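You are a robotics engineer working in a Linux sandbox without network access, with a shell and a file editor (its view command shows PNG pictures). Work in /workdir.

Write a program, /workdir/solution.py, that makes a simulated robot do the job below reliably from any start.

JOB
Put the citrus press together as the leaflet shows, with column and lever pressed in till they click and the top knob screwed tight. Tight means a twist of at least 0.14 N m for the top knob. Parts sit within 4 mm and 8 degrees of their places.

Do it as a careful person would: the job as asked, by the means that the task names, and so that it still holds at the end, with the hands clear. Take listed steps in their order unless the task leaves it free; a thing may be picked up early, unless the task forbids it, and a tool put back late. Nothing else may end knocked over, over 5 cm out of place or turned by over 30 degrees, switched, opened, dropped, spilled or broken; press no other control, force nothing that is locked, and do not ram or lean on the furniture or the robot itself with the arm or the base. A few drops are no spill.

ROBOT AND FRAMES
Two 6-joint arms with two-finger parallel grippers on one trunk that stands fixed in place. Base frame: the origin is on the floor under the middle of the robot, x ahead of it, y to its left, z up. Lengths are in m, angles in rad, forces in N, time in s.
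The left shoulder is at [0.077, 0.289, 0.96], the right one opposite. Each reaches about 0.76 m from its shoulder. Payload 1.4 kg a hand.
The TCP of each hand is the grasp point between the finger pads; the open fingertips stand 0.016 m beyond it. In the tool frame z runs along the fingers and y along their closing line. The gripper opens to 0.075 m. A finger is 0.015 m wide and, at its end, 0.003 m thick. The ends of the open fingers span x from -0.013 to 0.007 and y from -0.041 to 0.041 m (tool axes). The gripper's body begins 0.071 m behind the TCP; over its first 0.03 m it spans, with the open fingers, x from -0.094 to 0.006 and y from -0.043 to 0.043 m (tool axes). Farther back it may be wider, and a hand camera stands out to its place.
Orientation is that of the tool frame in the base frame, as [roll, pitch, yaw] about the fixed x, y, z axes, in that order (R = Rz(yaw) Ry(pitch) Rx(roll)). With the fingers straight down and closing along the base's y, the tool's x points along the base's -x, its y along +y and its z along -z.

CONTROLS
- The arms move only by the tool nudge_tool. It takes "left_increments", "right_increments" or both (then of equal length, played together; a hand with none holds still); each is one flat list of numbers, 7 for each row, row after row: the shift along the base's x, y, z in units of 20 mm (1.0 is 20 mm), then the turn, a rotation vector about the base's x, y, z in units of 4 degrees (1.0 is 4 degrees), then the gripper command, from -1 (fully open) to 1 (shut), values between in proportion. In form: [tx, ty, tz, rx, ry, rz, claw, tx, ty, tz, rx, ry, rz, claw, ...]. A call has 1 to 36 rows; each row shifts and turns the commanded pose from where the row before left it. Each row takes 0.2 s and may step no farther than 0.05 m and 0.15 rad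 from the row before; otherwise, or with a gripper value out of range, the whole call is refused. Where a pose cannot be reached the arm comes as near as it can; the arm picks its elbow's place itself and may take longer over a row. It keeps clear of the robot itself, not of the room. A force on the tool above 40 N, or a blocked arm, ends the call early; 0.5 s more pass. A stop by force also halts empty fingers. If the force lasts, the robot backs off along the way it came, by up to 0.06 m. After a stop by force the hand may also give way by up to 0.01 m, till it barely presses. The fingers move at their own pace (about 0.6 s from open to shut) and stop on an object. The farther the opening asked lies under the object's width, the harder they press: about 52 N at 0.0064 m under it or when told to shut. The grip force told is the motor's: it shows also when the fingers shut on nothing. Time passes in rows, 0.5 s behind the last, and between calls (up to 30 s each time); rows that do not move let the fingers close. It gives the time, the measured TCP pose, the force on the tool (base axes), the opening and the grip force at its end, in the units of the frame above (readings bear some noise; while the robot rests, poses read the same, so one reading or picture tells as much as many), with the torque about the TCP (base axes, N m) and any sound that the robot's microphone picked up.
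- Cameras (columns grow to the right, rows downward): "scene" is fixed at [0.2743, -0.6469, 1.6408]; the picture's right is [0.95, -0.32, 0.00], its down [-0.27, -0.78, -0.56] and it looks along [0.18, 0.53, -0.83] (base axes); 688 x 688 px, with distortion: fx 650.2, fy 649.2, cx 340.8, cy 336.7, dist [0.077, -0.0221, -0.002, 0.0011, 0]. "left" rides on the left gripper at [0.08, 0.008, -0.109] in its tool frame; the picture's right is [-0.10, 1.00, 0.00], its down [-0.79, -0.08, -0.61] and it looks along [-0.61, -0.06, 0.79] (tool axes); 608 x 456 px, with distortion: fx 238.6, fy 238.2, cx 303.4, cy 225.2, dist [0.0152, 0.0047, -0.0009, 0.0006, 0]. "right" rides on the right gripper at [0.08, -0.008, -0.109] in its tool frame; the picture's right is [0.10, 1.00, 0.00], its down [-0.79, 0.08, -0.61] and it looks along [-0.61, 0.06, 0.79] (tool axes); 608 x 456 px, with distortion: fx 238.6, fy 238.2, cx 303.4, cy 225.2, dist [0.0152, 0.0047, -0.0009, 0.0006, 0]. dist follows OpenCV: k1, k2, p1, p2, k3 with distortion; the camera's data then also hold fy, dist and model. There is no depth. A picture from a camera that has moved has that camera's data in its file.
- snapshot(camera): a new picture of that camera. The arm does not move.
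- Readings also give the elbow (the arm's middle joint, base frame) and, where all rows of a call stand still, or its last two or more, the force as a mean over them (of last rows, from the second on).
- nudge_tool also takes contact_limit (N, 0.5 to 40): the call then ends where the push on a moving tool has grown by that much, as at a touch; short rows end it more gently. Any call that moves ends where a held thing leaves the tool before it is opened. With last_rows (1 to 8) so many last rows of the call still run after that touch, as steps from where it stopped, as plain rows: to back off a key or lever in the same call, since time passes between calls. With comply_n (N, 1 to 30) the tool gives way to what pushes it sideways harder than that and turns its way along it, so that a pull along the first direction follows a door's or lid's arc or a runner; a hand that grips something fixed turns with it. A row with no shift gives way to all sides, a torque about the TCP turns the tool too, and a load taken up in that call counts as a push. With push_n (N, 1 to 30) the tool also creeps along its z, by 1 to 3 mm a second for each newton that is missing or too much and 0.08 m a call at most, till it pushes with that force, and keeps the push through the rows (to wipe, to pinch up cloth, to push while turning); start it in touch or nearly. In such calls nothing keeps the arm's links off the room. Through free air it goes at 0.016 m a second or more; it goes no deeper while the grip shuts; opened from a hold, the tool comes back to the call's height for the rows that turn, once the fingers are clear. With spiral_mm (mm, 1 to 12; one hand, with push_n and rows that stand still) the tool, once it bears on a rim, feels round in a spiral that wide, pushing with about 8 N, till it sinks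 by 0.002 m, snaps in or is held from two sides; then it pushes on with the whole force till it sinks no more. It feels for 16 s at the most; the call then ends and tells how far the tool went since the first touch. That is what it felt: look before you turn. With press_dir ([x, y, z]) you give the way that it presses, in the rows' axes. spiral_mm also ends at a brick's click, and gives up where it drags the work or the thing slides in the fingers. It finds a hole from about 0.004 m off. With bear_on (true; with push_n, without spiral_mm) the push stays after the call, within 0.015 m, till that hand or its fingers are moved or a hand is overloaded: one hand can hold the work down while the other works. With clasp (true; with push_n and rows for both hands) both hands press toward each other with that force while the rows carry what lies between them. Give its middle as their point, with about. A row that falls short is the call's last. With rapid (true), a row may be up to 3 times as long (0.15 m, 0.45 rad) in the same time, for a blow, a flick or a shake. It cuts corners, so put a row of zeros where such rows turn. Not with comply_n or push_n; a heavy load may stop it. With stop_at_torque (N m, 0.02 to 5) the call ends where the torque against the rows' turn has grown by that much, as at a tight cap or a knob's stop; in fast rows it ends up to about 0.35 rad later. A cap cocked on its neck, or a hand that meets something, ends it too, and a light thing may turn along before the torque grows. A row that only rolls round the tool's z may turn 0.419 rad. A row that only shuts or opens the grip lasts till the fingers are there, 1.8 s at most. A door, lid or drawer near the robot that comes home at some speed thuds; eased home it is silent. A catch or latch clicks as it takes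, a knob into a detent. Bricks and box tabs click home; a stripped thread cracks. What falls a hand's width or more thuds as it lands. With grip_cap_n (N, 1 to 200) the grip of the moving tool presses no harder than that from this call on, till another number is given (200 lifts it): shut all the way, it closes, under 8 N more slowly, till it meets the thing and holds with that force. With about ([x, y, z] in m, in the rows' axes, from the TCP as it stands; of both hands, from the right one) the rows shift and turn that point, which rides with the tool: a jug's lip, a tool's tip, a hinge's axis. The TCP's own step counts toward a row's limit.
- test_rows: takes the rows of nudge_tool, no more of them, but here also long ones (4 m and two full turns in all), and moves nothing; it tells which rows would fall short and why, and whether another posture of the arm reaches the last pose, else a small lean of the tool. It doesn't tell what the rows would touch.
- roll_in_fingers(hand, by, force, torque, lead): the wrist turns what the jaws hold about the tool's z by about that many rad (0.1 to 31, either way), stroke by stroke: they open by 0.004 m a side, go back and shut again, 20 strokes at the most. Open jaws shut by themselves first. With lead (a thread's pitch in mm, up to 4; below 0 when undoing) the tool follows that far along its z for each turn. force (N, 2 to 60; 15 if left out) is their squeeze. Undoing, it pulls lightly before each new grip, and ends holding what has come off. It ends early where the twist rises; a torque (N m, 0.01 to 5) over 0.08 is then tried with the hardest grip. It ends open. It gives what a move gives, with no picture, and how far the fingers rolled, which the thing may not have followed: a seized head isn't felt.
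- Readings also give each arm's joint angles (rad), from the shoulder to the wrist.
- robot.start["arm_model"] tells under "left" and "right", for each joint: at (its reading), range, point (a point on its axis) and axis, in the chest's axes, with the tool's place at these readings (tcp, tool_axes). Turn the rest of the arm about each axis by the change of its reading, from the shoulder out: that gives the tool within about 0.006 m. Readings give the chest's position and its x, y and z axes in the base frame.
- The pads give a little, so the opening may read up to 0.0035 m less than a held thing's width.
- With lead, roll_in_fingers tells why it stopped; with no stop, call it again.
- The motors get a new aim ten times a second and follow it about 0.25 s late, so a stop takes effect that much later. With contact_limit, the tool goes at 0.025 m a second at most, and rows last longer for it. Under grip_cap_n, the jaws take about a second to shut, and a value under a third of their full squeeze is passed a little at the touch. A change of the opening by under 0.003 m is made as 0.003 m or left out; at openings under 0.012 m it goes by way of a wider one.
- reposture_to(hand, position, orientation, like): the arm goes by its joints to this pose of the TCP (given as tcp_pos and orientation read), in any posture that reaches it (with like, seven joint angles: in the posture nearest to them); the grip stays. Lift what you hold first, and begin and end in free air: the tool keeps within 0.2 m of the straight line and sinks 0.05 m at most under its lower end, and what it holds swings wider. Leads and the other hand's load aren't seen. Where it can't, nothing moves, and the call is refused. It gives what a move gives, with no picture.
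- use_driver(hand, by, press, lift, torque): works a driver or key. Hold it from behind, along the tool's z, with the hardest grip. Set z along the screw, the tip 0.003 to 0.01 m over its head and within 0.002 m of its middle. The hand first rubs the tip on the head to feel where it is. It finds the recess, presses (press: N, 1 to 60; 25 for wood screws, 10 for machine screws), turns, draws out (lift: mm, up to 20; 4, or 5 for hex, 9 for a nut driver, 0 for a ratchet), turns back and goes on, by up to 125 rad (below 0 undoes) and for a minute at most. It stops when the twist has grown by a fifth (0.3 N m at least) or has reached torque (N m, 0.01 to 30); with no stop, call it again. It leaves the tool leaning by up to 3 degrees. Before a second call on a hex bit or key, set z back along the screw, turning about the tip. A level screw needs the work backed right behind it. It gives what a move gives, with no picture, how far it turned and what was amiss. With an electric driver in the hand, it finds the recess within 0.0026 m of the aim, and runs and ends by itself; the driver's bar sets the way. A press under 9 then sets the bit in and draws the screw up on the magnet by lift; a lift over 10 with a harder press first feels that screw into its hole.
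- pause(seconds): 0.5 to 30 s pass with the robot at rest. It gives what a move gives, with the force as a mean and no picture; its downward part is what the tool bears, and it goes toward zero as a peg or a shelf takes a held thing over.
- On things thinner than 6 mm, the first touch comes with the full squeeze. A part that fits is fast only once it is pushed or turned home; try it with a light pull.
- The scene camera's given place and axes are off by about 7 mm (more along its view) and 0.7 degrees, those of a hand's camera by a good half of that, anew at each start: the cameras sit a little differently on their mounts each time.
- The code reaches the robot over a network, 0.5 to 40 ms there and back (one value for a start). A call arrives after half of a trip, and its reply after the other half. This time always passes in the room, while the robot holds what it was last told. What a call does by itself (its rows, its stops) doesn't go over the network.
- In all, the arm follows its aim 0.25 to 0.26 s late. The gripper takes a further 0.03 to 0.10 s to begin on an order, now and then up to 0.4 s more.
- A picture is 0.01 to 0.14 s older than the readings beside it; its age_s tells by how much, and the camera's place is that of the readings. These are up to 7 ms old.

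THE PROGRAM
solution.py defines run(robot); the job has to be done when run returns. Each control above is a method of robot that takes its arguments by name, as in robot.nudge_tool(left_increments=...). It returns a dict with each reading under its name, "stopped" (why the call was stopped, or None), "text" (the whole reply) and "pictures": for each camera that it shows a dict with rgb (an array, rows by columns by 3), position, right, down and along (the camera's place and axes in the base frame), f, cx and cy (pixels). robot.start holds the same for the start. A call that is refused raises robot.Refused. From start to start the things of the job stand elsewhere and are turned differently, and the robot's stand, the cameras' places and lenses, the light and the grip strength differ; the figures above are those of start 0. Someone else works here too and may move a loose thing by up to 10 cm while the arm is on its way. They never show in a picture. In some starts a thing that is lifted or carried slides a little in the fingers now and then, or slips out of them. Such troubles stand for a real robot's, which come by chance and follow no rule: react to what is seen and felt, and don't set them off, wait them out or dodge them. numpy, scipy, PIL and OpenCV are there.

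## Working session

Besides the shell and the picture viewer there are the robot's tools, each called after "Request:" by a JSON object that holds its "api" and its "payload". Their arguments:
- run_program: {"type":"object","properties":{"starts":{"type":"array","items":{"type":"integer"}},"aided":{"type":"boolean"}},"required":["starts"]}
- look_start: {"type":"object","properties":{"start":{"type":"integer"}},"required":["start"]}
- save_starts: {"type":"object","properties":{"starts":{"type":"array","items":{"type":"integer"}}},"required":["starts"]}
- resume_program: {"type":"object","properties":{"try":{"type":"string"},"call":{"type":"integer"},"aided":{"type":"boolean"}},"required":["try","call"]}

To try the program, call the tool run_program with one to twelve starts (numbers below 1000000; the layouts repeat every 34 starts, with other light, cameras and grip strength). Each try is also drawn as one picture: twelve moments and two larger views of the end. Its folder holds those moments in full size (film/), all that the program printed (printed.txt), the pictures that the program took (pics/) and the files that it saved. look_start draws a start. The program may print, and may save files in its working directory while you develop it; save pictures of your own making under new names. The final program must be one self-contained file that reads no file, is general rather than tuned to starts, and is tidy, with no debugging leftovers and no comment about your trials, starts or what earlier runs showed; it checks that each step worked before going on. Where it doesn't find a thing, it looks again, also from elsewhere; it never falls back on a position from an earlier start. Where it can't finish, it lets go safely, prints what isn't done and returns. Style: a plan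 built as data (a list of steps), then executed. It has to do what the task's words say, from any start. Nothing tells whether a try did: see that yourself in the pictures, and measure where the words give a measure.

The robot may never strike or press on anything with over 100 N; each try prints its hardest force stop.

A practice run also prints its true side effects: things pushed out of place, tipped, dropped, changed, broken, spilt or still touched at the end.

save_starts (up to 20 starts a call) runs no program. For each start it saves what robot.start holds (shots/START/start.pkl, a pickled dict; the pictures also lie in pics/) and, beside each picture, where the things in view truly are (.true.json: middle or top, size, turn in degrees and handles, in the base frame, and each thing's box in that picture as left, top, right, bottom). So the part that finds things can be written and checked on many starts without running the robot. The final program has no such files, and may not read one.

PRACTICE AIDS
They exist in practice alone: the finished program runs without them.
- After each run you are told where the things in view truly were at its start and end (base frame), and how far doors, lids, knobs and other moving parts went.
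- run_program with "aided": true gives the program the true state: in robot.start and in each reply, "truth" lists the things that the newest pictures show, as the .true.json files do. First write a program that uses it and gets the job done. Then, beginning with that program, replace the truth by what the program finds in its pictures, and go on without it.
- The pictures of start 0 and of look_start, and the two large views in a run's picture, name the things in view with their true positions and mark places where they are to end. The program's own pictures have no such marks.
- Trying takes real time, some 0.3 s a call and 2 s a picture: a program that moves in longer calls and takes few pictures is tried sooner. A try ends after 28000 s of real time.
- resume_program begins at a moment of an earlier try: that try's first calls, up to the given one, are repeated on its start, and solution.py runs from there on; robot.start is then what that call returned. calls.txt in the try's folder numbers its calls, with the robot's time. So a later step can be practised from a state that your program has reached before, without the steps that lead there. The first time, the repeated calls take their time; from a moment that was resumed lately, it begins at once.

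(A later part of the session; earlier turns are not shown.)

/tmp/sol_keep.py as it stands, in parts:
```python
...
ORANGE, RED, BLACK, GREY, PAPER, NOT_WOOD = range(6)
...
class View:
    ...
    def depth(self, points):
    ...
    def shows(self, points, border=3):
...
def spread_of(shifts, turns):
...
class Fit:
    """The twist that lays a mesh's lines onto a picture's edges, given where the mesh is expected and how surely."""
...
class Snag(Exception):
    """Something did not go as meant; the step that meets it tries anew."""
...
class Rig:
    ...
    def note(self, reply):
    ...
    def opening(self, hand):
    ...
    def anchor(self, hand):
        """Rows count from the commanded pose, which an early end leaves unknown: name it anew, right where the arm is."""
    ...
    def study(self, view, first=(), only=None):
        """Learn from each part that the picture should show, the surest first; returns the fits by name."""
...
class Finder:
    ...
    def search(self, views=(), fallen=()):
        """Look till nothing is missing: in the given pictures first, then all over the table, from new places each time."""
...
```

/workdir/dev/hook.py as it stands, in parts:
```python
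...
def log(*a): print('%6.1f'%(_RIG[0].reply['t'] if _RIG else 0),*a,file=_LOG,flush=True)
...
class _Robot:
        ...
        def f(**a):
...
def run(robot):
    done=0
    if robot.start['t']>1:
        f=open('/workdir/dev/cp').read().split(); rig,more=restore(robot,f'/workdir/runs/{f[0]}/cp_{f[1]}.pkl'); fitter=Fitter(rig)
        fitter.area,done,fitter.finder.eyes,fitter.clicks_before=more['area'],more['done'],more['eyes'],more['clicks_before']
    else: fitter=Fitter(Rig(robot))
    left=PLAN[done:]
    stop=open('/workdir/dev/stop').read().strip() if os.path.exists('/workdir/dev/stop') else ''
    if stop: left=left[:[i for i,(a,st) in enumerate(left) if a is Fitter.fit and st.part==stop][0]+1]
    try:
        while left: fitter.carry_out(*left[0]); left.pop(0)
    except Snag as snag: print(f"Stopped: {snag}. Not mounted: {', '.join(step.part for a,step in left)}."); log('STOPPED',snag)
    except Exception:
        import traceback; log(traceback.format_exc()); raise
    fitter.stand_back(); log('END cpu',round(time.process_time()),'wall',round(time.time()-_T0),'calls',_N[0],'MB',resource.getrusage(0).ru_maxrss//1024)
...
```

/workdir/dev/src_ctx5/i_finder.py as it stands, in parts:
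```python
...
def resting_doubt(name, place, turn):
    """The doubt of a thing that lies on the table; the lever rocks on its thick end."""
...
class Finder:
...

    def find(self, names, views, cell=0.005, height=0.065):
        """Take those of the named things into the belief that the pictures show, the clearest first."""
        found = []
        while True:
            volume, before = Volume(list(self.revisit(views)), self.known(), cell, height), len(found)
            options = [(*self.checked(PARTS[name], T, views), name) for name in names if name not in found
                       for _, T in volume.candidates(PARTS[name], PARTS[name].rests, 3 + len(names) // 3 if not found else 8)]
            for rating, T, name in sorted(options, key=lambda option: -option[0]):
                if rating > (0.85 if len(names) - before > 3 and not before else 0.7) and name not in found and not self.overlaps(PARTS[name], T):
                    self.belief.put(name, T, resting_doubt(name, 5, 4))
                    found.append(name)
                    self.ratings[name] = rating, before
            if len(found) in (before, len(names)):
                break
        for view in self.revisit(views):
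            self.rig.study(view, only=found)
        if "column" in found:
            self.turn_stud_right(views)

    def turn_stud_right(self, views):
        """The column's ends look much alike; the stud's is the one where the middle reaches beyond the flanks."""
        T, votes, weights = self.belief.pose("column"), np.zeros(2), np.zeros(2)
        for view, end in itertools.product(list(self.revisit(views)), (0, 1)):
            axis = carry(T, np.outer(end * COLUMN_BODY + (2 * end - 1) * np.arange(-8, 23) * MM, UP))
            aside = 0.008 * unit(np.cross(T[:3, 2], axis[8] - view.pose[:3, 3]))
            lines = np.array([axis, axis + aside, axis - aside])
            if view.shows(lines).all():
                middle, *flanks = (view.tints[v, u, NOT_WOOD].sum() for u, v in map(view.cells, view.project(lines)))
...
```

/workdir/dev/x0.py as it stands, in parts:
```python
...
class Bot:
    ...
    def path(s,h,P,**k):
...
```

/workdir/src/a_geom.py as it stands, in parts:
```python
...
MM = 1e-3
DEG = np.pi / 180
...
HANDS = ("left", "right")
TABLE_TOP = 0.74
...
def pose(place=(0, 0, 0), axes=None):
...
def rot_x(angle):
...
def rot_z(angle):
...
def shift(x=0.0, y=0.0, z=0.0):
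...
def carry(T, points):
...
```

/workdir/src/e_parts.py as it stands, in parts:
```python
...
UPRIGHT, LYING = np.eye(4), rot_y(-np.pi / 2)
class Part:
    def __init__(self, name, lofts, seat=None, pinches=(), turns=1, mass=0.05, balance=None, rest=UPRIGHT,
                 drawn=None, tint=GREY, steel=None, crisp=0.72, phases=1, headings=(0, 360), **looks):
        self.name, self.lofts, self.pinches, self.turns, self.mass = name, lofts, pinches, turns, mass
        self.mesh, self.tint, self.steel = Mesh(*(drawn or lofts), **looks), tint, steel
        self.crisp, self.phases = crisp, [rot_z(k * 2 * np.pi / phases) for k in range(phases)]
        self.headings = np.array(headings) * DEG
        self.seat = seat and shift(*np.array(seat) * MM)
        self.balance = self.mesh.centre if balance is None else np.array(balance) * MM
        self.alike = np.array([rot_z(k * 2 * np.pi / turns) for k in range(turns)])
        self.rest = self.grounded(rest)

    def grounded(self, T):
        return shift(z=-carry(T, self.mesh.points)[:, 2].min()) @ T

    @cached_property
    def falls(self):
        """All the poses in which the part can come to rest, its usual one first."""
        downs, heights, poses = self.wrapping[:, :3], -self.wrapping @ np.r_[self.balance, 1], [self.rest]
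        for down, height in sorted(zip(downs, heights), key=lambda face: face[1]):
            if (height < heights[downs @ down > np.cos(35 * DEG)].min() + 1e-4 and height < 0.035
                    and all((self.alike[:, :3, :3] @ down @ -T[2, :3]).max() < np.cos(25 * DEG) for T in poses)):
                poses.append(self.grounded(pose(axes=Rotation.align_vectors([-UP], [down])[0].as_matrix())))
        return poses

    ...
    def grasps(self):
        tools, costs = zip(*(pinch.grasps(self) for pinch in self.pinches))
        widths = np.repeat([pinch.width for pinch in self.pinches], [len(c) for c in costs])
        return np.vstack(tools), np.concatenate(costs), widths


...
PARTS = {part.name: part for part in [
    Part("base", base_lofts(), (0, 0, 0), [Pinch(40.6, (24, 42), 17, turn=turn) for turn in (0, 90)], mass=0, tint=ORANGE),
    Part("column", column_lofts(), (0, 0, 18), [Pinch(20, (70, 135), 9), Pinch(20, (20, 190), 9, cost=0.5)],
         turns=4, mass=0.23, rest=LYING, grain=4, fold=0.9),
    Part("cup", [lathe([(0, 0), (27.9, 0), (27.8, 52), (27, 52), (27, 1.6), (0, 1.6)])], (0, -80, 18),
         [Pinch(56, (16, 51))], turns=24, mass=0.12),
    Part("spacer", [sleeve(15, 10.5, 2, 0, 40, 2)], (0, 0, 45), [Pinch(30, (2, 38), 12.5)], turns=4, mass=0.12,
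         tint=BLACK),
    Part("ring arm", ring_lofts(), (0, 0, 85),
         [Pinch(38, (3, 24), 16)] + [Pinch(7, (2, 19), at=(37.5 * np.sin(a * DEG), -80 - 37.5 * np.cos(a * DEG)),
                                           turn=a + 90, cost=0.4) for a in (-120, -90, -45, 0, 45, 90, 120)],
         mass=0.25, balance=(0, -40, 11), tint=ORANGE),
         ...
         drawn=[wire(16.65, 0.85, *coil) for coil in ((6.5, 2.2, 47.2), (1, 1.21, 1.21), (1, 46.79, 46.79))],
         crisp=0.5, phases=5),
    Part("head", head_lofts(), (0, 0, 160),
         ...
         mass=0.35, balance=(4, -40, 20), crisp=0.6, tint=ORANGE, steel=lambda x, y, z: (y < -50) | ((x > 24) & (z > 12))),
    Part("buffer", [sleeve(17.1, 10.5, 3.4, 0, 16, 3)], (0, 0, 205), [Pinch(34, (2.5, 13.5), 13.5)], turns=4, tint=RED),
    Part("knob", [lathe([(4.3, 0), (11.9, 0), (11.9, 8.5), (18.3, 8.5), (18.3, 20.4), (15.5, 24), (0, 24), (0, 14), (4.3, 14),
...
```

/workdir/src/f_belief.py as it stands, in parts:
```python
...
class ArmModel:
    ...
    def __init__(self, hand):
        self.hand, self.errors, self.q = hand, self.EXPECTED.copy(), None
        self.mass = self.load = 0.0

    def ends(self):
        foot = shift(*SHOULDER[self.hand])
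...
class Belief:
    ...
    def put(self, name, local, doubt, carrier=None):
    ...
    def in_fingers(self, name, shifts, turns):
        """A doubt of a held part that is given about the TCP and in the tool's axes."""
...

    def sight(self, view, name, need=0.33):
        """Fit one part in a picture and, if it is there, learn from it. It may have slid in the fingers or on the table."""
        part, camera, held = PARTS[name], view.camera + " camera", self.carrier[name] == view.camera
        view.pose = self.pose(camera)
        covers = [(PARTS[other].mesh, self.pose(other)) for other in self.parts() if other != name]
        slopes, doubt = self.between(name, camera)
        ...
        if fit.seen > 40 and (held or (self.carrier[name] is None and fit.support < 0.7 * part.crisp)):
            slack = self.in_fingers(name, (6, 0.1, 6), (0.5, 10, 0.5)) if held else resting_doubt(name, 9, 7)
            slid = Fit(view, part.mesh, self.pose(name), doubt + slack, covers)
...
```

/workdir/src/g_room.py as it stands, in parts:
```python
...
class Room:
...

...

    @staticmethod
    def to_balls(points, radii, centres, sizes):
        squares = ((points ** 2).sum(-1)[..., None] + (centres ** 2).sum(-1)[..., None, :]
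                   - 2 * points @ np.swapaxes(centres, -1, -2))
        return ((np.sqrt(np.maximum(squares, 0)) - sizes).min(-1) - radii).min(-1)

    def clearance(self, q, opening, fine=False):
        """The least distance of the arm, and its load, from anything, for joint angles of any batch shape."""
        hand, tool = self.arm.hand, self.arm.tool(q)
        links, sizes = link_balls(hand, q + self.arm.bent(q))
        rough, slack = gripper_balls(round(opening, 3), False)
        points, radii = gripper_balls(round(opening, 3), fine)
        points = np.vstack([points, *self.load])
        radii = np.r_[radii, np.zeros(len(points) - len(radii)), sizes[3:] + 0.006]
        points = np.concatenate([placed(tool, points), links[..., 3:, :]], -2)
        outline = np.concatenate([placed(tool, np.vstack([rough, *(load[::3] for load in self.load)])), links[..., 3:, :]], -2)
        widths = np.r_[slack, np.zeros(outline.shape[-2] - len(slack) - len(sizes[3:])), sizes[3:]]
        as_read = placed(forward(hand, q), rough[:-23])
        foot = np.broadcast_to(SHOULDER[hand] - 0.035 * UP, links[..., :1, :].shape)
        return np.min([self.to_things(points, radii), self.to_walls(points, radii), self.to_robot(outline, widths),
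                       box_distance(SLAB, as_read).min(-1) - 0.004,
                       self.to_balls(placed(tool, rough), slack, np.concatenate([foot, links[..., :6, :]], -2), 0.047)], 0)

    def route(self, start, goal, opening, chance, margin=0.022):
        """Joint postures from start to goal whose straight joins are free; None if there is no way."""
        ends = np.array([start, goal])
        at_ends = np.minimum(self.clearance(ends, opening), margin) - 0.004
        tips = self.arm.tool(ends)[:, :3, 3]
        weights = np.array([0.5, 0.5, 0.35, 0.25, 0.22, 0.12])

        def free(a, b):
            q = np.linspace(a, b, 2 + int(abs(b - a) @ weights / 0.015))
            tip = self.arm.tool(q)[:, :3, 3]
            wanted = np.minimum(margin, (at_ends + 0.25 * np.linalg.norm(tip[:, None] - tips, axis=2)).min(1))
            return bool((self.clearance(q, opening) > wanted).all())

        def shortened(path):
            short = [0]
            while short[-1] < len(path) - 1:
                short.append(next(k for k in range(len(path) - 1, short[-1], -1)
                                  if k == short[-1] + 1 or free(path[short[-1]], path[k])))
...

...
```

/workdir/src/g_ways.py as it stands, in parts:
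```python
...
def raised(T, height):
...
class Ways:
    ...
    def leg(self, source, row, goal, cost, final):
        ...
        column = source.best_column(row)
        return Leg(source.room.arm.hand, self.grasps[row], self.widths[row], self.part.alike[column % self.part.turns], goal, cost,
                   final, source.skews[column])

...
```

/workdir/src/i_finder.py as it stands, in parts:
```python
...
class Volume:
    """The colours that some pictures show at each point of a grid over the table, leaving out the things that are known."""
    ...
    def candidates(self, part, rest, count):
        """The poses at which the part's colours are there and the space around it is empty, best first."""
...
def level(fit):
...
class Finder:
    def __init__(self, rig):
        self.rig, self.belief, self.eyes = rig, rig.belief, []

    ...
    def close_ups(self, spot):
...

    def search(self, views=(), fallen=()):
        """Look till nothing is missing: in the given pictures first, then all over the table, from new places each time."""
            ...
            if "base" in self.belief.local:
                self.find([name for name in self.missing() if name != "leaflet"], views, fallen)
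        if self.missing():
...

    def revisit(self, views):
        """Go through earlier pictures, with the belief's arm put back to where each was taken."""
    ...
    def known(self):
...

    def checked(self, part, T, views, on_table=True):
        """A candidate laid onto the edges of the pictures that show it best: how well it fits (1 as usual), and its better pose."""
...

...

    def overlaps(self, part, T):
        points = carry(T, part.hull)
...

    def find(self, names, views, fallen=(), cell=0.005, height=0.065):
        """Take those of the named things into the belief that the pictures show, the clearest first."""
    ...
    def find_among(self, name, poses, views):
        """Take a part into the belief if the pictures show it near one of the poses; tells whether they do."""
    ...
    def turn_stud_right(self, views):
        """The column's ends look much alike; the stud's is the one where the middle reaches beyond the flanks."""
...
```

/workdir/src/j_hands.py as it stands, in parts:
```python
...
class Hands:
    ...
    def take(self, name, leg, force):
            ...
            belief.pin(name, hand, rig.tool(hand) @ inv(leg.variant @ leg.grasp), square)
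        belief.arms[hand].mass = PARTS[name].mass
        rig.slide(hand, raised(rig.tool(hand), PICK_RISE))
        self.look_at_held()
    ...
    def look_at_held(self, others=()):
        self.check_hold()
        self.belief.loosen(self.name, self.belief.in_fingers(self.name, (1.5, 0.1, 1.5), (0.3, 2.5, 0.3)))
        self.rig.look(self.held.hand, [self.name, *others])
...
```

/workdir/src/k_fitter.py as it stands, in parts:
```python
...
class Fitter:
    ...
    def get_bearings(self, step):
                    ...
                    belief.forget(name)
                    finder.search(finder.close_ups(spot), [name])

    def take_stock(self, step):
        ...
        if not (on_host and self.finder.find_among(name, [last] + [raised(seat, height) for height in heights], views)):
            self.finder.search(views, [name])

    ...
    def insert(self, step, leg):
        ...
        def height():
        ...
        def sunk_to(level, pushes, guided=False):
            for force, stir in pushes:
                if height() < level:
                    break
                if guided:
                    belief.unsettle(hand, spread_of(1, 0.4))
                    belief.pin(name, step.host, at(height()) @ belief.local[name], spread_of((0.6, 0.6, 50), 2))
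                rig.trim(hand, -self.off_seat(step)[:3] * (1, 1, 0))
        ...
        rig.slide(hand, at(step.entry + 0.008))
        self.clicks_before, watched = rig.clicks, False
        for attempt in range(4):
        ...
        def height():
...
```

View /workdir/v/a.png

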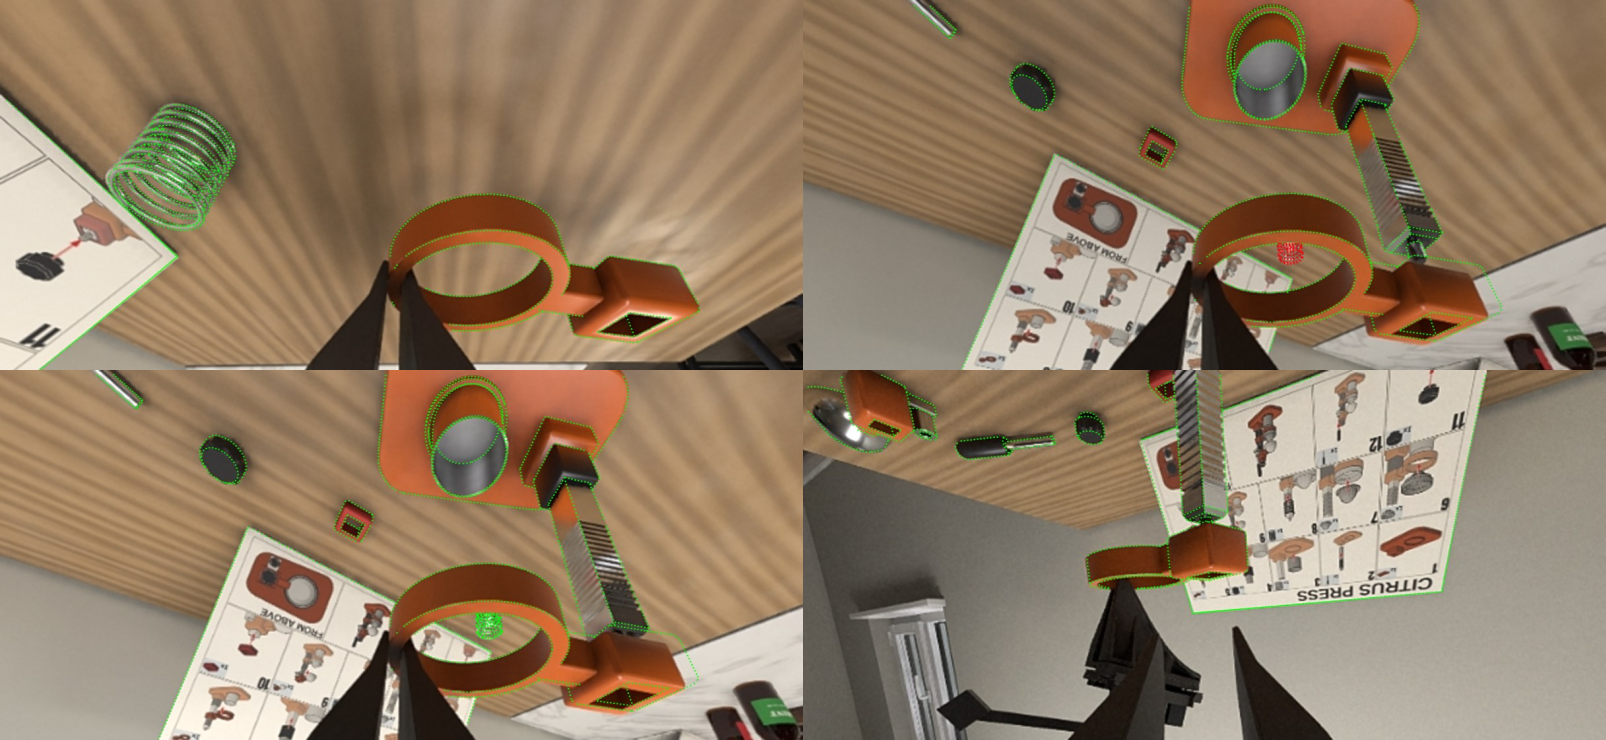

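```bash
cd /workdir; for d in runs/03[4-9]* runs/04*; do if [ -f $d/log.txt ]; then grep -H -E "left the tool|slipped" $d/log.txt | cut -c1-170; fi; done; cat dev/sm; dev/sm 041 | cut -c1-220
```

```text
runs/034_start4/log.txt: 273.0   REPLY 152 {'stopped': 'stopped in row 5 (left hand): the held thing left the tool; the commanded pose is now the measured one'}
runs/034_start4/log.txt: 275.5 SNAG the ring arm slipped out of the fingers
runs/034_start4/log.txt: 329.6   REPLY 179 {'stopped': 'stopped in row 16 (left hand): the held thing left the tool; the commanded pose is now the measured one'}
runs/034_start4/log.txt: 337.4 SNAG stopped in row 16 (left hand): the held thing left the tool; the commanded pose is now the measured one
runs/034_start4/log.txt: 918.4   REPLY 493 {'stopped': 'stopped in row 21 (right hand): the held thing left the tool; the commanded pose is now the measured one'}
runs/034_start4/log.txt: 925.0   REPLY 494 {'stopped': 'stopped (right hand): the held thing left the tool; the commanded pose is now the measured one', 'stopped (right h
runs/034_start4/log.txt: 933.4   REPLY 498 {'stopped': 'stopped in row 11 (right hand): the held thing left the tool; the commanded pose is now the measured one'}
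runs/035_start28/log.txt: 445.3   REPLY 248 {'stopped': 'stopped in row 8 (right hand): the held thing left the tool; the commanded pose is now the measured one'}
runs/035_start28/log.txt: 448.9 SNAG stopped in row 8 (right hand): the held thing left the tool; the commanded pose is now the measured one
runs/035_start28/log.txt: 594.9   REPLY 336 {'stopped': 'stopped in row 5 (right hand): the held thing left the tool; the commanded pose is now the measured one'}
runs/035_start28/log.txt: 597.6 SNAG the strainer slipped out of the fingers
runs/035_start28/log.txt:1150.6   REPLY 648 {'stopped': 'stopped in row 7 (right hand): the held thing left the tool; the commanded pose is now the measured one'}
runs/035_start28/log.txt:1169.5   REPLY 657 {'stopped': 'stopped in row 17 (right hand): the held thing left the tool; the commanded pose is now the measured one'}
runs/041_start46/log.txt: 121.9   REPLY 49 {'stopped': 'stopped in row 1 (left hand): the held thing left the tool; the commanded pose is now the measured one'}
runs/041_start46/log.txt: 123.7 SNAG stopped in row 1 (left hand): the held thing left the tool; the commanded pose is now the measured one
runs/041_start46/log.txt: 406.3   REPLY 227 {'stopped': 'stopped in row 4 (right hand): the held thing left the tool; the commanded pose is now the measured one'}
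runs/041_start46/log.txt: 408.4 SNAG the ring arm slipped out of the fingers
runs/041_start51/log.txt: 925.9   REPLY 516 {'stopped': 'stopped in row 25 (right hand): the held thing left the tool; the commanded pose is now the measured one'}
#!/bin/bash
# sm RUNNUMBER : snags of each start
for d in /workdir/runs/$1_start*; do echo "== $(basename $d) $(grep -E 'END' $d/log.txt | tr -s ' ')"; grep -E "SNAG|STOPPED|Traceback|doubted|REPLY.*(stopped|thud|crack)" $d/log.txt | tr -s ' ' | cut -c1-130; done
== 041_start40  974.3 END cpu 129 wall 1540 calls 537 MB 646
 442.0 SNAG the spring jams
== 041_start43  977.9 END cpu 131 wall 1588 calls 534 MB 647
 159.2 SNAG the cup is not where it was
== 041_start44 1030.0 END cpu 140 wall 1621 calls 561 MB 643
== 041_start45  972.8 END cpu 122 wall 1528 calls 545 MB 626
== 041_start46 1231.8 END cpu 254 wall 1458 calls 659 MB 637
 121.9 REPLY 49 {'stopped': 'stopped in row 1 (left hand): the held thing left the tool; the commanded pose is now the measured on
 123.7 SNAG stopped in row 1 (left hand): the held thing left the tool; the commanded pose is now the measured one
 406.3 REPLY 227 {'stopped': 'stopped in row 4 (right hand): the held thing left the tool; the commanded pose is now the measured 
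 408.4 SNAG the ring arm slipped out of the fingers
 565.1 SNAG not found: ring arm
 684.4 SNAG not found: ring arm
 789.4 SNAG not found: ring arm
 901.4 SNAG not found: ring arm
1011.5 SNAG not found: ring arm
1117.2 SNAG not found: ring arm
1222.9 SNAG not found: ring arm
1222.9 STOPPED the ring arm gives too much trouble
== 041_start47  898.9 END cpu 128 wall 1415 calls 483 MB 680
== 041_start50 1035.8 END cpu 162 wall 1625 calls 557 MB 656
 367.9 SNAG the funnel is not where it was
== 041_start51 1028.9 END cpu 139 wall 1622 calls 588 MB 696
 447.4 SNAG the strainer is not on its seat
 925.9 REPLY 516 {'stopped': 'stopped in row 25 (right hand): the held thing left the tool; the commanded pose is now the measured
```

```bash
cd /workdir; sed -n '/===== column/,/take column/p' runs/041_start46/log.txt | cut -c1-150 | head -30; echo ....; grep -n -B8 -A10 "REPLY 248" runs/035_start28/log.txt | cut -c1-170; echo ....; grep -n -B6 -A8 "REPLY 179" runs/034_start4/log.txt | cut -c1-170; awk '$1>=44 && $1<=52' runs/041_start46/moves.txt | cut -c1-200;
```

```text
 100.3 ===== column
 100.3  look 38 scene lea:0.53/1.2 bas:0.77/0.3 hea:0.63/0.4 str:0.77/0.4 fun:0.71/0.3 cup:0.70/0.3 rin:0.76/0.6 lev:0.69/0.8 spa:0.69/0.4 col:0.59/0.
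 100.3 best column left skew 0 cost 1.0 final True w 20 at [ -0.   17.  105.5] pick (-98, -20) place (-71, 70) [ 395.9 -121.8] cpu 0.6 calls 0
 116.2  look 42 left bas:0.72/0.8 rin:0.86/0.6 col:0.66/0.4
 118.0 settle True [-1.2  0.   0.4 -0.1 -0.1  0.1] bias [0. 0. 0. 0. 0. 0.] cpu 0.0 calls 0
 118.0  look 44 left bas:0.69/0.5 rin:0.85/0.6 col:0.69/0.4
 119.5 settle True [-1.   0.3  0.3 -0.1 -0.2 -0. ] bias [0. 0. 0. 0. 0. 0.] cpu 0.0 calls 0
 121.9  look 48 left bas:0.69/2.4 rin:0.84/0.5 col:0.66/3.4
 121.9 take column opening 20.1 inhand [-0.4 -8.4 16.5 30.8  0.8  0.7] F [-0.2 -1.  -3. ] dz 8.5 cpu 1.5 calls 10
....
157- 426.8 best ring arm right skew 0 cost 1.2 final True w 38 at [  0. -18.  31.] pick (90, 55) place (1, 55) [ 587.8 -163.5] cpu 0.5 calls 0
158- 439.1  look 240 right rin:0.77/0.8
159- 441.1 settle True [-0.8 -1.3 -3.6 -0.4  0.3 -0.3] bias [ 0.3  1.3  8.8 -4.2 -0.2  1.5] cpu 0.0 calls 1
160- 441.1  look 243 right rin:0.54/1.2
161- 442.3 settle True [-1.3 -0.2 -0.1 -0.1  0.2  0. ] bias [ 0.3  1.3  8.8 -4.2 -0.2  1.5] cpu 0.0 calls 0
162- 445.3  look 247 right rin:0.83/1.2
163- 445.3 take ring arm opening 37.4 inhand [-0.1  0.3 -1.   0.1 -0.2 -0.7] F [-0.3  0.  -2.6] dz 16.7 cpu 1.4 calls 11
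164- 445.3 best ring arm right skew 0 cost 0.0 final True w 38 at [ -0.1 -17.7  30. ] pick (90, 55) place (0, 55) [ 587.8 -163.4] cpu 0.0 calls 0
165: 445.3   REPLY 248 {'stopped': 'stopped in row 8 (right hand): the held thing left the tool; the commanded pose is now the measured one'}
166- 448.9 SNAG stopped in row 8 (right hand): the held thing left the tool; the commanded pose is now the measured one
167- 471.3 admit ring arm [504.6 143.4 753.5] up [0. 0. 1.] cpu 0.0 calls 0
168- 471.3 search done cpu 11.5 calls 0
169- 471.3  look 262 scene lea:0.82/1.0 bas:0.72/0.1 hea:0.60/0.2 str:0.80/0.2 col:0.40/0.4 fun:0.70/0.1 rin:0.84/0.3 cup:0.54/0.3 spa:0.77/0.5 spr!:0.32/0.1 buf:0.67/0.2
170- 471.3 best ring arm right skew 0 cost 2.1 final True w 7 at [  22.3 -110.8   24. ] pick (47, 45) place (-44, 45) [ 587.8 -163.5] cpu 0.4 calls 0
171- 495.4  look 266 right lea:0.51/1.9 rin:0.80/1.3 spr:0.51/1.4
172- 497.1 settle True [-0.6  0.8  0.2 -0.1 -0.4  0. ] bias [0. 0. 0. 0. 0. 0.] cpu 0.0 calls 0
173- 497.1  look 268 right lea:0.72/1.1 rin:0.76/1.7 spr:0.48/0.7
174- 499.3 settle True [-0.1  0.3 -0.4 -0.1  0.4 -0.1] bias [-0.1  3.5 -2.2  2.2 -0.8  1.6] cpu 0.0 calls 1
175- 501.8  look 273 right lea:0.80/2.3 spr:0.40/1.3 rin:0.82/1.2
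....
123- 324.2  look 173 left lea:0.87/1.9 rin:0.82/0.7 spr:0.57/0.6
124- 326.4 settle True [-0.3  0.8 -0.6  0.2  0.1  0.2] bias [0.3 0.9 2.2 0.  2.2 0.5] cpu 0.0 calls 1
125- 329.6  look 178 left lea:0.92/0.7 rin:0.82/0.3 spr:0.56/1.0
126- 329.6 take ring arm opening 37.4 inhand [-0.1 -0.9 -0.9 -0.4  0.1 -0. ] F [-0.1 -0.4 -3.1] dz 10.9 cpu 1.5 calls 11
127- 329.6 by_table ring arm left cost 2.8 cpu 2.2 calls 0
128- 329.6 best ring arm left cost 2.8 final False w 38 at [ -0.1 -16.9  32.1] pick (6, 25) place (-109, 25) [368.9 -30.2] cpu 2.2 calls 0
129: 329.6   REPLY 179 {'stopped': 'stopped in row 16 (left hand): the held thing left the tool; the commanded pose is now the measured one'}
130- 337.4 SNAG stopped in row 16 (left hand): the held thing left the tool; the commanded pose is now the measured one
131- 364.2 admit ring arm 1.14 [412.7  84.2 753.5] up [0. 0. 1.] cpu 0.0 calls 0
132- 364.2 search done cpu 14.5 calls 0
133- 364.2  look 194 scene lea:0.67/1.3 bas:0.78/0.1 hea:0.60/0.2 str:0.85/0.1 fun:0.71/0.1 col:0.61/0.3 rin:0.72/0.3 cup:0.73/0.2 lev:0.71/0.1 spa:0.85/0.1 kno:0.62/0.2 
134- 364.2 best ring arm right cost 2.4 final True w 7 at [ 37.5 -78.   22. ] pick (104, 30) place (-3, 30) [ 429.1 -197.7] cpu 0.1 calls 0
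135- 392.4  look 198 right rin:0.77/0.7
136- 394.1 settle True [-0.3  1.6  1.1  0.2 -0.1  0.1] bias [0. 0. 0. 0. 0. 0.] cpu 0.0 calls 0
137- 394.1  look 200 right rin:0.76/0.8
45 45 l 3 [-1.152  0.823  1.656  0.975  0.206  0.557] dq [ 1.5 10.1 -5.6  1.2  1.8  6.5] F [ 0.1 -1.5  0.   0.1  0.   0. ] op 38.0 
46 46 l 1 [-1.151  0.828  1.651  0.978  0.206  0.56 ] dq [-0.1  4.8 -1.1 -1.5  1.7  3.8] F [-0.7  1.5  0.6 -0.1  0.  -0. ] op 19.6 
47 47 l 5 [-1.146  0.713  1.633  1.114  0.21   0.567] dq [  0.9  -8.5 -19.9  29.3  12.7  -1. ] F [-0.2 -1.  -3.  -0.1  0.   0. ] op 20.1 
49 50 l 23 [-1.146  0.71   1.624  1.127  0.217  0.557] dq [ 310.3 -104.8 -316.1 -576.6 -451.4 -251.3] F [ 0.   0.7  0.3 -0.1  0.  -0. ] op 0.0 stopped in row 1 (left hand): the held thing left the too
```

```bash
cd /workdir; cat > dev/t19.py <<'E'
# growth of the opening while inserting, per part
import glob,re,collections
S=collections.defaultdict(list)
for d in sorted(glob.glob('/workdir/runs/04[01]_*')+glob.glob('/workdir/runs/035_*')):
    try: L=open(d+'/log.txt').read().splitlines(); M=open(d+'/moves.txt').read().splitlines()
    except: continue
    mv=[(int(l.split()[0]),l.split()[2],float(re.search(r'op (-?[\d.]+)',l).group(1))) for l in M]
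    part=None; last=None; start=None
    for l in L:
        if '=====' in l: part=l.split('===== ')[1]
        m=re.search(r'best .* (left|right) .*final True w (\d+)',l)
        if m: hand=m.group(1)[0]; w=int(m.group(2))
        m=re.search(r'look (\d+)',l)
        if m:
            n=int(m.group(1))
            if start is not None:
                o=[x[2] for x in mv if start<x[0]<n and x[1]==hand]
                o=[x for x in o if x<o[0]+4]
                if o: S[part,w].append(round(max(o)-o[0],1))
                start=None
            last=n
        if re.search(r'  z \d+ off',l) and start is None and 'push' in l: start=last
for k,v in S.items(): print(k,sorted(v)[-6:],len(v))
E
python dev/t19.py
```

```text
('column', 20) [0.0, 0.0, 0.0, 0.0, 0.1, 0.2] 28
('cup', 56) [0.0, 0.0, 0.0, 0.0, 0.0, 0.2] 14
('spacer', 30) [0.0, 0.0, 0.0, 0.0, 0.0, 0.0] 23
('ring arm', 38) [0.0, 0.0, 0.0, 0.0, 0.0, 0.0] 10
('funnel', 2) [0.0, 0.0, 0.0, 0.0, 0.0, 0.0] 13
('strainer', 49) [0.0, 0.0, 0.0, 0.0, 0.0, 0.0] 15
('spring', 36) [0.0, 0.0, 0.0, 0.0, 0.0, 0.0] 14
('head', 40) [0.0, 0.0, 0.0] 3
('buffer', 34) [0.8, 0.9, 0.9, 1.0, 1.1, 1.1] 12
('knob', 36) [0.0, 0.0, 0.0, 0.0, 0.0, 0.0] 12
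('lever', 22) [0.0, 0.0, 0.0, 0.0, 0.0, 0.0] 11
('head', 16) [0.0, 0.0, 0.0, 0.0, 0.0, 0.0] 8
('lever', 10) [0.0] 1
('ring arm', 7) [0.0, 0.0, 0.0, 0.0, 0.3, 2.4] 7
('head', 44) [0.0, 0.0] 2
```

```bash
cd /workdir; python - <<'E'
import re
def sub(f,a,b,n=1):
    s=open(f).read(); assert s.count(a)>=1,(f,a); s=s.replace(a,b) if n==0 else s.replace(a,b,n); open(f,'w').write(s)
sub('src/f_belief.py',"        self.mass = self.load = 0.0\n","        self.mass = self.load = 0.0\n        self.wobble = 0.5\n")
sub('src/f_belief.py',"""    def sight(self, view, name, need=0.33):""","""    def slid(self, name, way):
        \"\"\"The doubt of a held part that may have slid so many mm between the pads.\"\"\"
        wobble = self.arms[self.carrier[name]].wobble * np.sqrt(way / 6)
        return self.in_fingers(name, (way, 0.1, way), (wobble, way / 0.6, wobble))

    def sight(self, view, name, need=0.33):""")
sub('src/f_belief.py',"slack = self.in_fingers(name, (6, 0.1, 6), (0.5, 10, 0.5)) if held","slack = self.slid(name, 6) if held")
sub('src/j_hands.py',"self.belief.in_fingers(self.name, (1.5, 0.1, 1.5), (0.3, 2.5, 0.3))","self.belief.slid(self.name, 1.5)")
sub('src/j_hands.py',"        belief.arms[hand].mass = PARTS[name].mass\n","        belief.arms[hand].mass, belief.arms[hand].wobble = PARTS[name].mass, 0.5 if leg.width > 0.008 else 5.0\n")
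sub('src/e_parts.py',"turn=a + 90, cost=0.4)","turn=a + 90, cost=1.1)")
sub('src/k_fitter.py',"""            for force, stir in pushes:
                if height() < level:
                    break
""","""            for force, stir in pushes:
                if rig.opening(hand) > 1.03 * pinched + 0.0005:
                    raise Snag(f"the {name} is being prised out of the fingers")
                if height() < level:
                    break
""")
sub('src/k_fitter.py',"self.clicks_before, watched = rig.clicks, False","self.clicks_before, watched, pinched = rig.clicks, False, rig.opening(hand)")
# finder
sub('src/i_finder.py',"self.rig, self.belief, self.eyes = rig, rig.belief, []","self.rig, self.belief, self.eyes, self.met = rig, rig.belief, [], set()")
sub('src/i_finder.py',"def search(self, views=(), fallen=()):","def search(self, views=()):")
sub('src/i_finder.py',"""if name != "leaflet"], views, fallen)""","""if name != "leaflet"], views)""")
sub('src/k_fitter.py',"finder.search(finder.close_ups(spot), [name])","finder.search(finder.close_ups(spot))")
sub('src/k_fitter.py',"self.finder.search(views, [name])","self.finder.search(views)")
E
echo h5 > dev/gkey; grep -n "def find" -A24 src/i_finder.py | head -50; python - <<'E'
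import sys; sys.path.insert(0,'/workdir/dev')
from lib import *
for n,p in PARTS.items():
    if p.pinches: print(n,[(T[2,:3].round(2).tolist()) for T in p.falls])
E
```

```text
165:    def find(self, names, views, fallen=(), cell=0.005, height=0.065):
166-        """Take those of the named things into the belief that the pictures show, the clearest first."""
167-        found, before = [], None
168-        while len(found) not in (before, len(names)):
169-            volume, before = Volume(list(self.revisit(views)), self.known(), cell, height), len(found)
170-            many = len(names) - before > 3 and not found
171-            options = [(*self.checked(part, T, views), part.name) for part in map(PARTS.get, names) if part.name not in found
172-                       for rest in (part.falls if part.name in fallen else [part.rest])
173-                       for T in volume.candidates(part, rest, 6 if many else 8)]
174-            for rating, T, name in sorted(options, key=lambda option: -option[0]):
175-                if rating > (0.85 if many else 0.68) and name not in found and not self.overlaps(PARTS[name], T):
176-                    self.admit(name, T)
177-                    found.append(name)
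178-        for view in self.revisit(views):
179-            self.rig.study(view, only=found)
180-        if "column" in found:
181-            self.turn_stud_right(views)
182-
183-    def admit(self, name, T):
184-        self.belief.put(name, T, resting_doubt(name, 5, 90 if len(PARTS[name].phases) > 1 else 4))
185-        self.rig.missed[name] = 0
186-
187:    def find_among(self, name, poses, views):
188-        """Take a part into the belief if the pictures show it near one of the poses; tells whether they do."""
189-        views = list(self.revisit(views))
190-        rating, T = max((self.checked(PARTS[name], T, views, False) for T in poses), key=lambda option: option[0])
191-        if rating > 0.72:
192-            self.belief.put(name, T, spread_of(3, 3))
193-            for view in self.revisit(views):
194-                self.rig.study(view, [name], only=[name])
195-        return rating > 0.72
196-
197-    def turn_stud_right(self, views):
198-        """The column's ends look much alike; the stud's is the one where the middle reaches beyond the flanks."""
199-        for tip in carry(self.belief.pose("column"), np.outer((0, COLUMN_BODY), UP)):
200-            view = self.look_over(nearer_first(tip)[0], tip, (0.22, 0.27, 0.33))
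201-            if view is not None and view.tints is not None:
202-                self.rig.study(view, ["column"])
203-                views = [*views, view]
204-        T, votes, weights = self.belief.pose("column"), np.zeros(2), np.zeros(2)
205-        for view, end in itertools.product(list(self.revisit(views)), (0, 1)):
206-            axis = carry(T, np.outer(end * COLUMN_BODY + (2 * end - 1) * np.arange(-8, 23) * MM, UP))
207-            aside = 0.008 * unit(np.cross(T[:3, 2], axis[8] - view.pose[:3, 3]))
208-            lines = np.array([axis, axis + aside, axis - aside])
209-            if view.shows(lines).all():
210-                middle, *flanks = (view.tints[v, u, NOT_WOOD].sum(dtype=float) for u, v in map(view.cells, view.project(lines)))
211-                weight = (np.linalg.norm(np.diff(view.project(lines[1:, 8]), axis=0)) * np.linalg.norm(
--
222:    def find_base(self, views):
223-        """The base is found in one picture alone; by it the cameras of all the others are set right."""
base [[0.0, 0.0, 1.0], [0.0, 0.21, -0.98]]
column [[1.0, 0.0, 0.0]]
cup [[0.0, 0.0, 1.0], [-0.0, 0.0, -1.0], [-0.42, -0.91, -0.0]]
spacer [[0.0, 0.0, 1.0], [1.0, 0.0, 0.0], [-0.0, 0.0, -1.0]]
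ring arm [[0.0, 0.0, 1.0], [0.0, 0.07, -1.0], [-0.97, -0.23, 0.0], [0.97, -0.23, 0.0]]
funnel [[0.0, 0.0, 1.0], [-0.0, 0.0, -1.0], [-0.54, -0.38, 0.76]]
strainer [[0.0, 0.0, 1.0], [0.32, 0.32, -0.89]]
spring [[0.0, 0.0, 1.0], [0.57, -0.82, -0.0], [-0.0, 0.0, -1.0]]
head [[0.0, 0.0, 1.0], [0.0, 0.07, -1.0]]
buffer [[0.0, 0.0, 1.0], [-0.0, 0.0, -1.0], [0.0, -1.0, 0.0]]
knob [[0.0, 0.0, 1.0], [-0.0, 0.0, -1.0], [-0.46, 0.66, 0.6], [-0.26, 0.97, 0.0], [0.76, 0.2, -0.61]]
lever [[1.0, 0.0, 0.0]]
```

```bash
cd /workdir; python - <<'E'
def sub(f,a,b,n=1):
    s=open(f).read(); assert s.count(a)>=1,(f,a); s=s.replace(a,b) if n==0 else s.replace(a,b,n); open(f,'w').write(s)
s=open('src/i_finder.py').read()
a=s.index('    def checked(self'); b=s.index('    def overlaps(')
s=s[:a]+'''    @staticmethod
    def clearest(part, T, views):
        def size(view):
            points = carry(T, part.hull)
            return view.shows(points).mean() ** 2 * min(view.focal[0] * MM / max(view.depth(points.mean(0)), 0.05), 1.0)

        return sorted(views, key=size, reverse=True)[:4]

    def checked(self, part, T, views, on_table=True):
        """A candidate laid onto the edges of the pictures that show it best: how well it fits (1 as usual), and its better pose."""
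        supports, phases, place = [], part.phases, max(4, 0.1 * part.mesh.radius / MM)
        for view in self.clearest(part, T, views):
            doubt = resting_doubt(part.name, place, 6) + spread_of(1.5, 0.3) if on_table else spread_of((2, 2, 5), (3, 3, 5))
            fit = max((Fit(view, part.mesh, T @ phase, doubt, self.known()) for phase in phases), key=lambda fit: fit.support)
            if fit.seen > 25:
                supports.append(fit.support / part.crisp)
                if supports[-1] > 0.6:
                    T, phases = level(fit) if on_table else fit.pose, phases[:1]
            if len(supports) == 2 and max(supports) < 0.5:
                break
        return (np.mean(sorted(supports)[-3:]) if len(supports) > 1 else 0.0), T

    def propped(self, part, T, views):
        """Like checked, for a candidate that may lean on something."""
        doubt, T = spread_of((6, 6, 7), (9, 9, 7)), raised(T, 0.005)
        for view in self.clearest(part, T, views):
            fit = Fit(view, part.mesh, T, doubt, self.known())
            if fit.seen > 25 and fit.support > 0.65 * part.crisp:
                T, doubt = fit.pose, fit.left + spread_of(2.5, 3)
        rating, T = self.checked(part, T, views, False)
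        return (rating - 0.12) * (carry(T, part.hull)[:, 2].min() > TABLE_TOP - 0.004), T

    def rated(self, part, volume, views, count):
        """Ratings and poses for a part. One that was met before may have fallen over since, or onto something."""
        fallen = part.name in self.met
        guesses = [T for rest in (part.falls if fallen else [part.rest]) for T in volume.candidates(part, rest, count)]
        options = sorted((self.checked(part, T, views) for T in guesses), key=lambda option: -option[0])
        if fallen and options and options[0][0] < 0.92:
            options += [self.propped(part, T, views) for _, T in options[:5]]
        return options

'''+s[b:]
a=s.index('    def find(self'); b=s.index('    def find_among(')
s=s[:a]+'''    def find(self, names, views, cell=0.005, height=0.065):
        """Take those of the named things into the belief that the pictures show, the clearest first."""
        found, before = [], None
        while len(found) not in (before, len(names)):
            volume, before = Volume(list(self.revisit(views)), self.known(), cell, height), len(found)
            many = len(names) - before > 3 and not found
            options = [(*option, name) for name in names if name not in found
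                       for option in self.rated(PARTS[name], volume, views, 6 if many else 8)]
            for rating, T, name in sorted(options, key=lambda option: -option[0]):
                if rating > (0.85 if many else 0.68) and name not in found and not self.overlaps(PARTS[name], T):
                    self.admit(name, T)
                    found.append(name)
        for view in self.revisit(views):
            self.rig.study(view, only=found)
        if "column" in found:
            self.turn_stud_right(views)

    def admit(self, name, T):
        part = PARTS[name]
        flat = any(np.allclose(T[2, :3] @ part.alike[:, :3, :3], fall[2, :3], atol=0.001) for fall in part.falls)
        doubt = resting_doubt(name, 5, 4) if part.lies_flat(T) else spread_of(4, 4)
        doubt[3:, 3:] += np.outer(T[:3, 2], T[:3, 2]) * (len(part.phases) > 1) * (90 * DEG) ** 2
        self.belief.put(name, T, doubt)
        self.rig.missed[name] = 0
        self.met.add(name)

'''.replace('''        flat = any(np.allclose(T[2, :3] @ part.alike[:, :3, :3], fall[2, :3], atol=0.001) for fall in part.falls)
''','')+s[b:]
open('src/i_finder.py','w').write(s)
sub('src/e_parts.py',"crisp=0.72, phases=1, headings=(0, 360), **looks):","crisp=0.72, phases=1, headings=(0, 360), reversible=False, **looks):")
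sub('src/e_parts.py',"""        self.alike = np.array([rot_z(k * 2 * np.pi / turns) for k in range(turns)])
""","""        ways_up = [UPRIGHT, shift(z=2 * self.mesh.centre[2]) @ rot_x(np.pi)][:1 + reversible]
        self.alike = np.array([way @ rot_z(k * 2 * np.pi / turns) for way in ways_up for k in range(turns)])
""")
sub('src/e_parts.py',"""    @cached_property
    def solid(self):""","""    def lies_flat(self, T):
        \"\"\"Whether the pose is that of the usual rest on the table.\"\"\"
        return np.allclose(T[2], self.rest[2] + (0, 0, 0, TABLE_TOP), atol=1e-4)

    @cached_property
    def solid(self):""")
sub('src/e_parts.py',"""turns=4, mass=0.12,
         tint=BLACK),""","""turns=4, mass=0.12,
         tint=BLACK, reversible=True),""")
sub('src/e_parts.py',"crisp=0.5, phases=5),","crisp=0.5, phases=5, reversible=True),")
sub('src/e_parts.py',"turns=4, tint=RED),","turns=4, tint=RED,\n         reversible=True),")
sub('src/g_ways.py',"self.part.alike[column % self.part.turns], goal, cost,\n                   final, source.skews[column])","self.part.alike[column % len(self.part.alike)],\n                   goal, cost, final, source.skews[column])")
E
grep -n "alike\|\.turns" src/*.py | cut -c1-190
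```

```text
src/e_parts.py:53:        self.name, self.lofts, self.pinches, self.turns, self.mass = name, lofts, pinches, turns, mass
src/e_parts.py:60:        self.alike = np.array([way @ rot_z(k * 2 * np.pi / turns) for way in ways_up for k in range(turns)])
src/e_parts.py:72:                    and all((self.alike[:, :3, :3] @ down @ -T[2, :3]).max() < np.cos(25 * DEG) for T in poses)):
src/e_parts.py:97:        return points[(points @ self.wrapping[:, :3].T + self.wrapping[:, 3]).max(1) > 0.004] if self.turns > 4 else points
src/g_ways.py:126:        return [Access(self.room(hand, later), self.grasps, self.widths, self.lies @ self.part.alike, PICK_RISE, PICK_GAP,
src/g_ways.py:130:        if self.part.turns > 4 and abs(self.lies[2, 2]) > 0.9:
src/g_ways.py:132:        return [Access(Room(self.belief, hand), self.grasps, self.widths, self.lies @ self.part.alike, PICK_RISE, FULL_OPEN,
src/g_ways.py:141:        return [Access(self.room(hand, True), self.grasps, self.widths, self.seat @ self.part.alike, self.rise, DROP_GAP,
src/g_ways.py:157:        if self.part.turns <= 4:
src/g_ways.py:169:        return Leg(source.room.arm.hand, self.grasps[row], self.widths[row], self.part.alike[column % len(self.part.alike)],
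src/g_ways.py:178:            sink = self.held_access(self.seat @ self.part.alike, self.rise, 0.02)
src/g_ways.py:203:        variants = self.part.alike[::max(1, self.part.turns // 12)]
src/i_finder.py:55:        turns = part.turns if abs(rest[2, 2]) > 0.99 else 1
src/i_finder.py:68:                   or (abs(part.alike @ inv(kept)[None] @ T - np.eye(4))[:, :3, :3].max((1, 2)).min() > 0.7) for kept in chosen):
src/i_finder.py:224:        """The column's ends look much alike; the stud's is the one where the middle reaches beyond the flanks."""
src/j_hands.py:38:            belief.loosen(name, spread_of((margin, margin, 0), (0, 0, margin * (PARTS[name].turns < 9))))
src/k_fitter.py:136:        frame = min(self.belief.pose(step.host) @ host.alike @ inv(host.seat), key=lambda T: gap(T, base)[1])
src/k_fitter.py:137:        if host.turns > 4:
src/k_fitter.py:143:        return min((twist_between(seat, T) for T in lies @ PARTS[step.part].alike), key=lambda twist: twist[3:] @ twist[3:])
```

```bash
cd /workdir; python - <<'E'
def sub(f,a,b,n=1):
    s=open(f).read(); assert s.count(a)>=1,(f,a); s=s.replace(a,b) if n==0 else s.replace(a,b,n); open(f,'w').write(s)
sub('src/e_parts.py',"""        return np.vstack(tools), np.concatenate(costs), widths
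""","""        needed = (np.vstack(tools)[:, 2, 2] < 0.05) | (len(self.alike) == self.turns)
        return np.vstack(tools)[needed], np.concatenate(costs)[needed], widths[needed]
""")
sub('dev/hook.py',"""more['eyes'],more['clicks_before']
""","""more['eyes'],more['clicks_before']
        fitter.finder.met=set(PARTS)
        if len(f)>2:
            import glob
            b=pickle.load(open(glob.glob(f'/workdir/runs/{f[0]}/o/{int(f[2]):04d}_*.pkl')[0],'rb'))[6]; arms=b.pop('arms'); B=rig.belief; B.__dict__.update(b)
            for h in HANDS: B.arms[h].__dict__.update(arms[h])
            rig.note(robot.start); _N[0]=int(f[2])
            for h in HANDS: rig.asked[h]=rig.opening(h); rig.anchor(h)
""")
E
echo "041_start46 172 301" > dev/cp; echo "ring arm" > dev/stop; python dev/build.py hook; sed -n 295,303p runs/041_start46/calls.txt | cut -c1-100
```

```text
2638 lines
295 561.8 s nudge_tool
296 561.8 s snapshot
297 565.1 s nudge_tool
298 565.1 s snapshot
299 578.3 s reposture_to
300 579.0 s reposture_to
301 579.1 s snapshot
302 581.9 s nudge_tool
303 581.9 s snapshot
```

Request:
{"api": "resume_program", "payload": {"try": "041_start46", "call": 300}}

```text
start 46: the program ran to its end; ended at 689 s after 58 calls; force stops 0; side effects: none; picture: runs/042_start46/film.png
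truly, at the start (base frame, m): press base middle [0.413, -0.17, 0.762], turned 19.0 degrees; juice cup middle [0.413, -0.418, 0.766], turned -103.0 degrees; square spacer middle [0.565, -0.085, 0.76], turned 166.0 degrees; ring arm middle [0.395, 0.06, 0.753], turned -170.0 degrees; juice funnel middle [0.296, -0.343, 0.761], turned -90.0 degrees; strainer cone middle [0.284, -0.532, 0.76], turned -125.0 degrees; return spring middle [0.59, -0.012, 0.764], turned 5.0 degrees; press head middle [0.404, -0.567, 0.762], turned 1.0 degrees; rubber buffer middle [0.561, -0.24, 0.748], turned 88.0 degrees; square column middle [0.233, 0.043, 0.75], turned 82.0 degrees; top knob middle [0.563, -0.373, 0.752], turned 120.0 degrees; press lever middle [0.526, -0.504, 0.751], turned 155.0 degrees
truly, at the end (base frame, m): press base middle [0.413, -0.17, 0.762], turned 19.0 degrees; juice cup middle [0.42, -0.193, 0.784], turned -58.0 degrees; square spacer middle [0.395, -0.117, 0.805], turned 109.0 degrees; ring arm middle [0.412, -0.166, 0.837], turned 19.0 degrees; juice funnel middle [0.296, -0.343, 0.761], turned -90.0 degrees; strainer cone middle [0.284, -0.532, 0.76], turned -125.0 degrees; return spring middle [0.59, -0.012, 0.764], turned 5.0 degrees; press head middle [0.404, -0.567, 0.762], turned 1.0 degrees; rubber buffer middle [0.565, -0.24, 0.748], turned 88.0 degrees; square column middle [0.395, -0.118, 0.866], turned 109.0 degrees; top knob middle [0.563, -0.373, 0.752], turned 120.0 degrees; press lever middle [0.526, -0.504, 0.751], turned 155.0 degrees; mint bottle middle [0.49, 0.555, 0.81], turned -55.0 degrees
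```

```bash
cd /workdir; cut -c1-150 runs/042_start46/log.txt | grep -v " look " | head -40
```

```text
 580.5 ===== ring arm
 611.6 admit ring arm [ 538.2 -200.4  764.1] up [-0.1  0.2  1. ] cpu 0.0 calls 0
 611.6 search done cpu 18.2 calls 19
 611.6 best ring arm right skew 0 cost 2.5 final True w 38 at [ 0. -6. 25.] pick (106, -39) place (-71, -30) [ 396.7 -121.8] cpu 0.5 calls 0
 637.5 settle True [-0.  -0.6  0.5  0.1  0.  -0. ] bias [0. 0. 0. 0. 0. 0.] cpu 0.0 calls 0
 640.0 settle True [ 0.3  0.3  0.5  0.  -0.1 -0. ] bias [-0.2  1.1  2.  -2.9  0.2 -0.8] cpu 0.0 calls 1
 642.4 take ring arm opening 37.6 inhand [ 0.  -0.4 -0.7  0.  -0.3  0.1] F [-0.1  0.  -2.6] dz 14.1 cpu 2.3 calls 10
 642.4 best ring arm right skew 0 cost 1.3 final True w 38 at [ 0.  -6.4 24.3] pick (107, -40) place (-71, -30) [ 396.7 -121.7] cpu 0.0 calls 0
 662.2 watch True [ 48.6 212.8  20.5] cpu 0.3 calls 1
 664.1 settle True [ 0.6 -0.7 -0.4  0.   0.3  0.1] bias [-0.3  3.6  3.9 -3.2 -3.9 -0.6] cpu 0.0 calls 2
 665.0   z 136 off [ -0.1   0.6 134.9  -0.1   0.3  -0.1] F [ 2.7 -0.1 -1.5] push 0
 666.0   z 131 off [ -0.6  -1.2 132.2  -0.3   0.3   0.2] F [-5.8  1.1 -2.8] push 2
 666.9   z 131 off [ -1.4   0.5 126.8  -0.4   0.6  -0.1] F [-2.9  0.1 -1.6] push 3
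 668.4   z 100 off [  0.7  -0.3 102.    0.3   0.1  -0.2] F [ 4.1 -0.2  0.7] push 0
 669.7   z 75 off [-0.6  0.6 76.2  0.2 -0.2  0.1] F [ 0.1 -0.2 -1.1] push 0
 671.0   z 50 off [-1.5  0.9 50.4  0.   0.4  0.1] F [-4.1 -0.2 -0.8] push 0
 672.4   z 25 off [-0.   1.2 26.3  0.   0.4  0.1] F [-0.5  0.   1.3] push 0
 673.7   z 0 off [ 0.8 -0.4  1.1  0.1  0.2 -0.1] F [ 3.4  1.2 -1.3] push 0
 674.6   z 0 off [ 0.3  1.3  0.5  0.3  0.2 -0.2] F [ 2.2 -0.7  4.9] push 4
 677.7   z 0 off [-0.2  0.4  0.8  2.2  1.5  0.4] F  
 677.7 DONE ring arm off [-0.2  0.4  0.8  2.2  1.5  0.4]
 679.4 CHECKPOINT fit ring arm 357
 688.7 END cpu 27 wall 559 calls 359 MB 385
```

```bash
cd /workdir; rm dev/stop; python dev/build.py hook
```

```text
2638 lines
```

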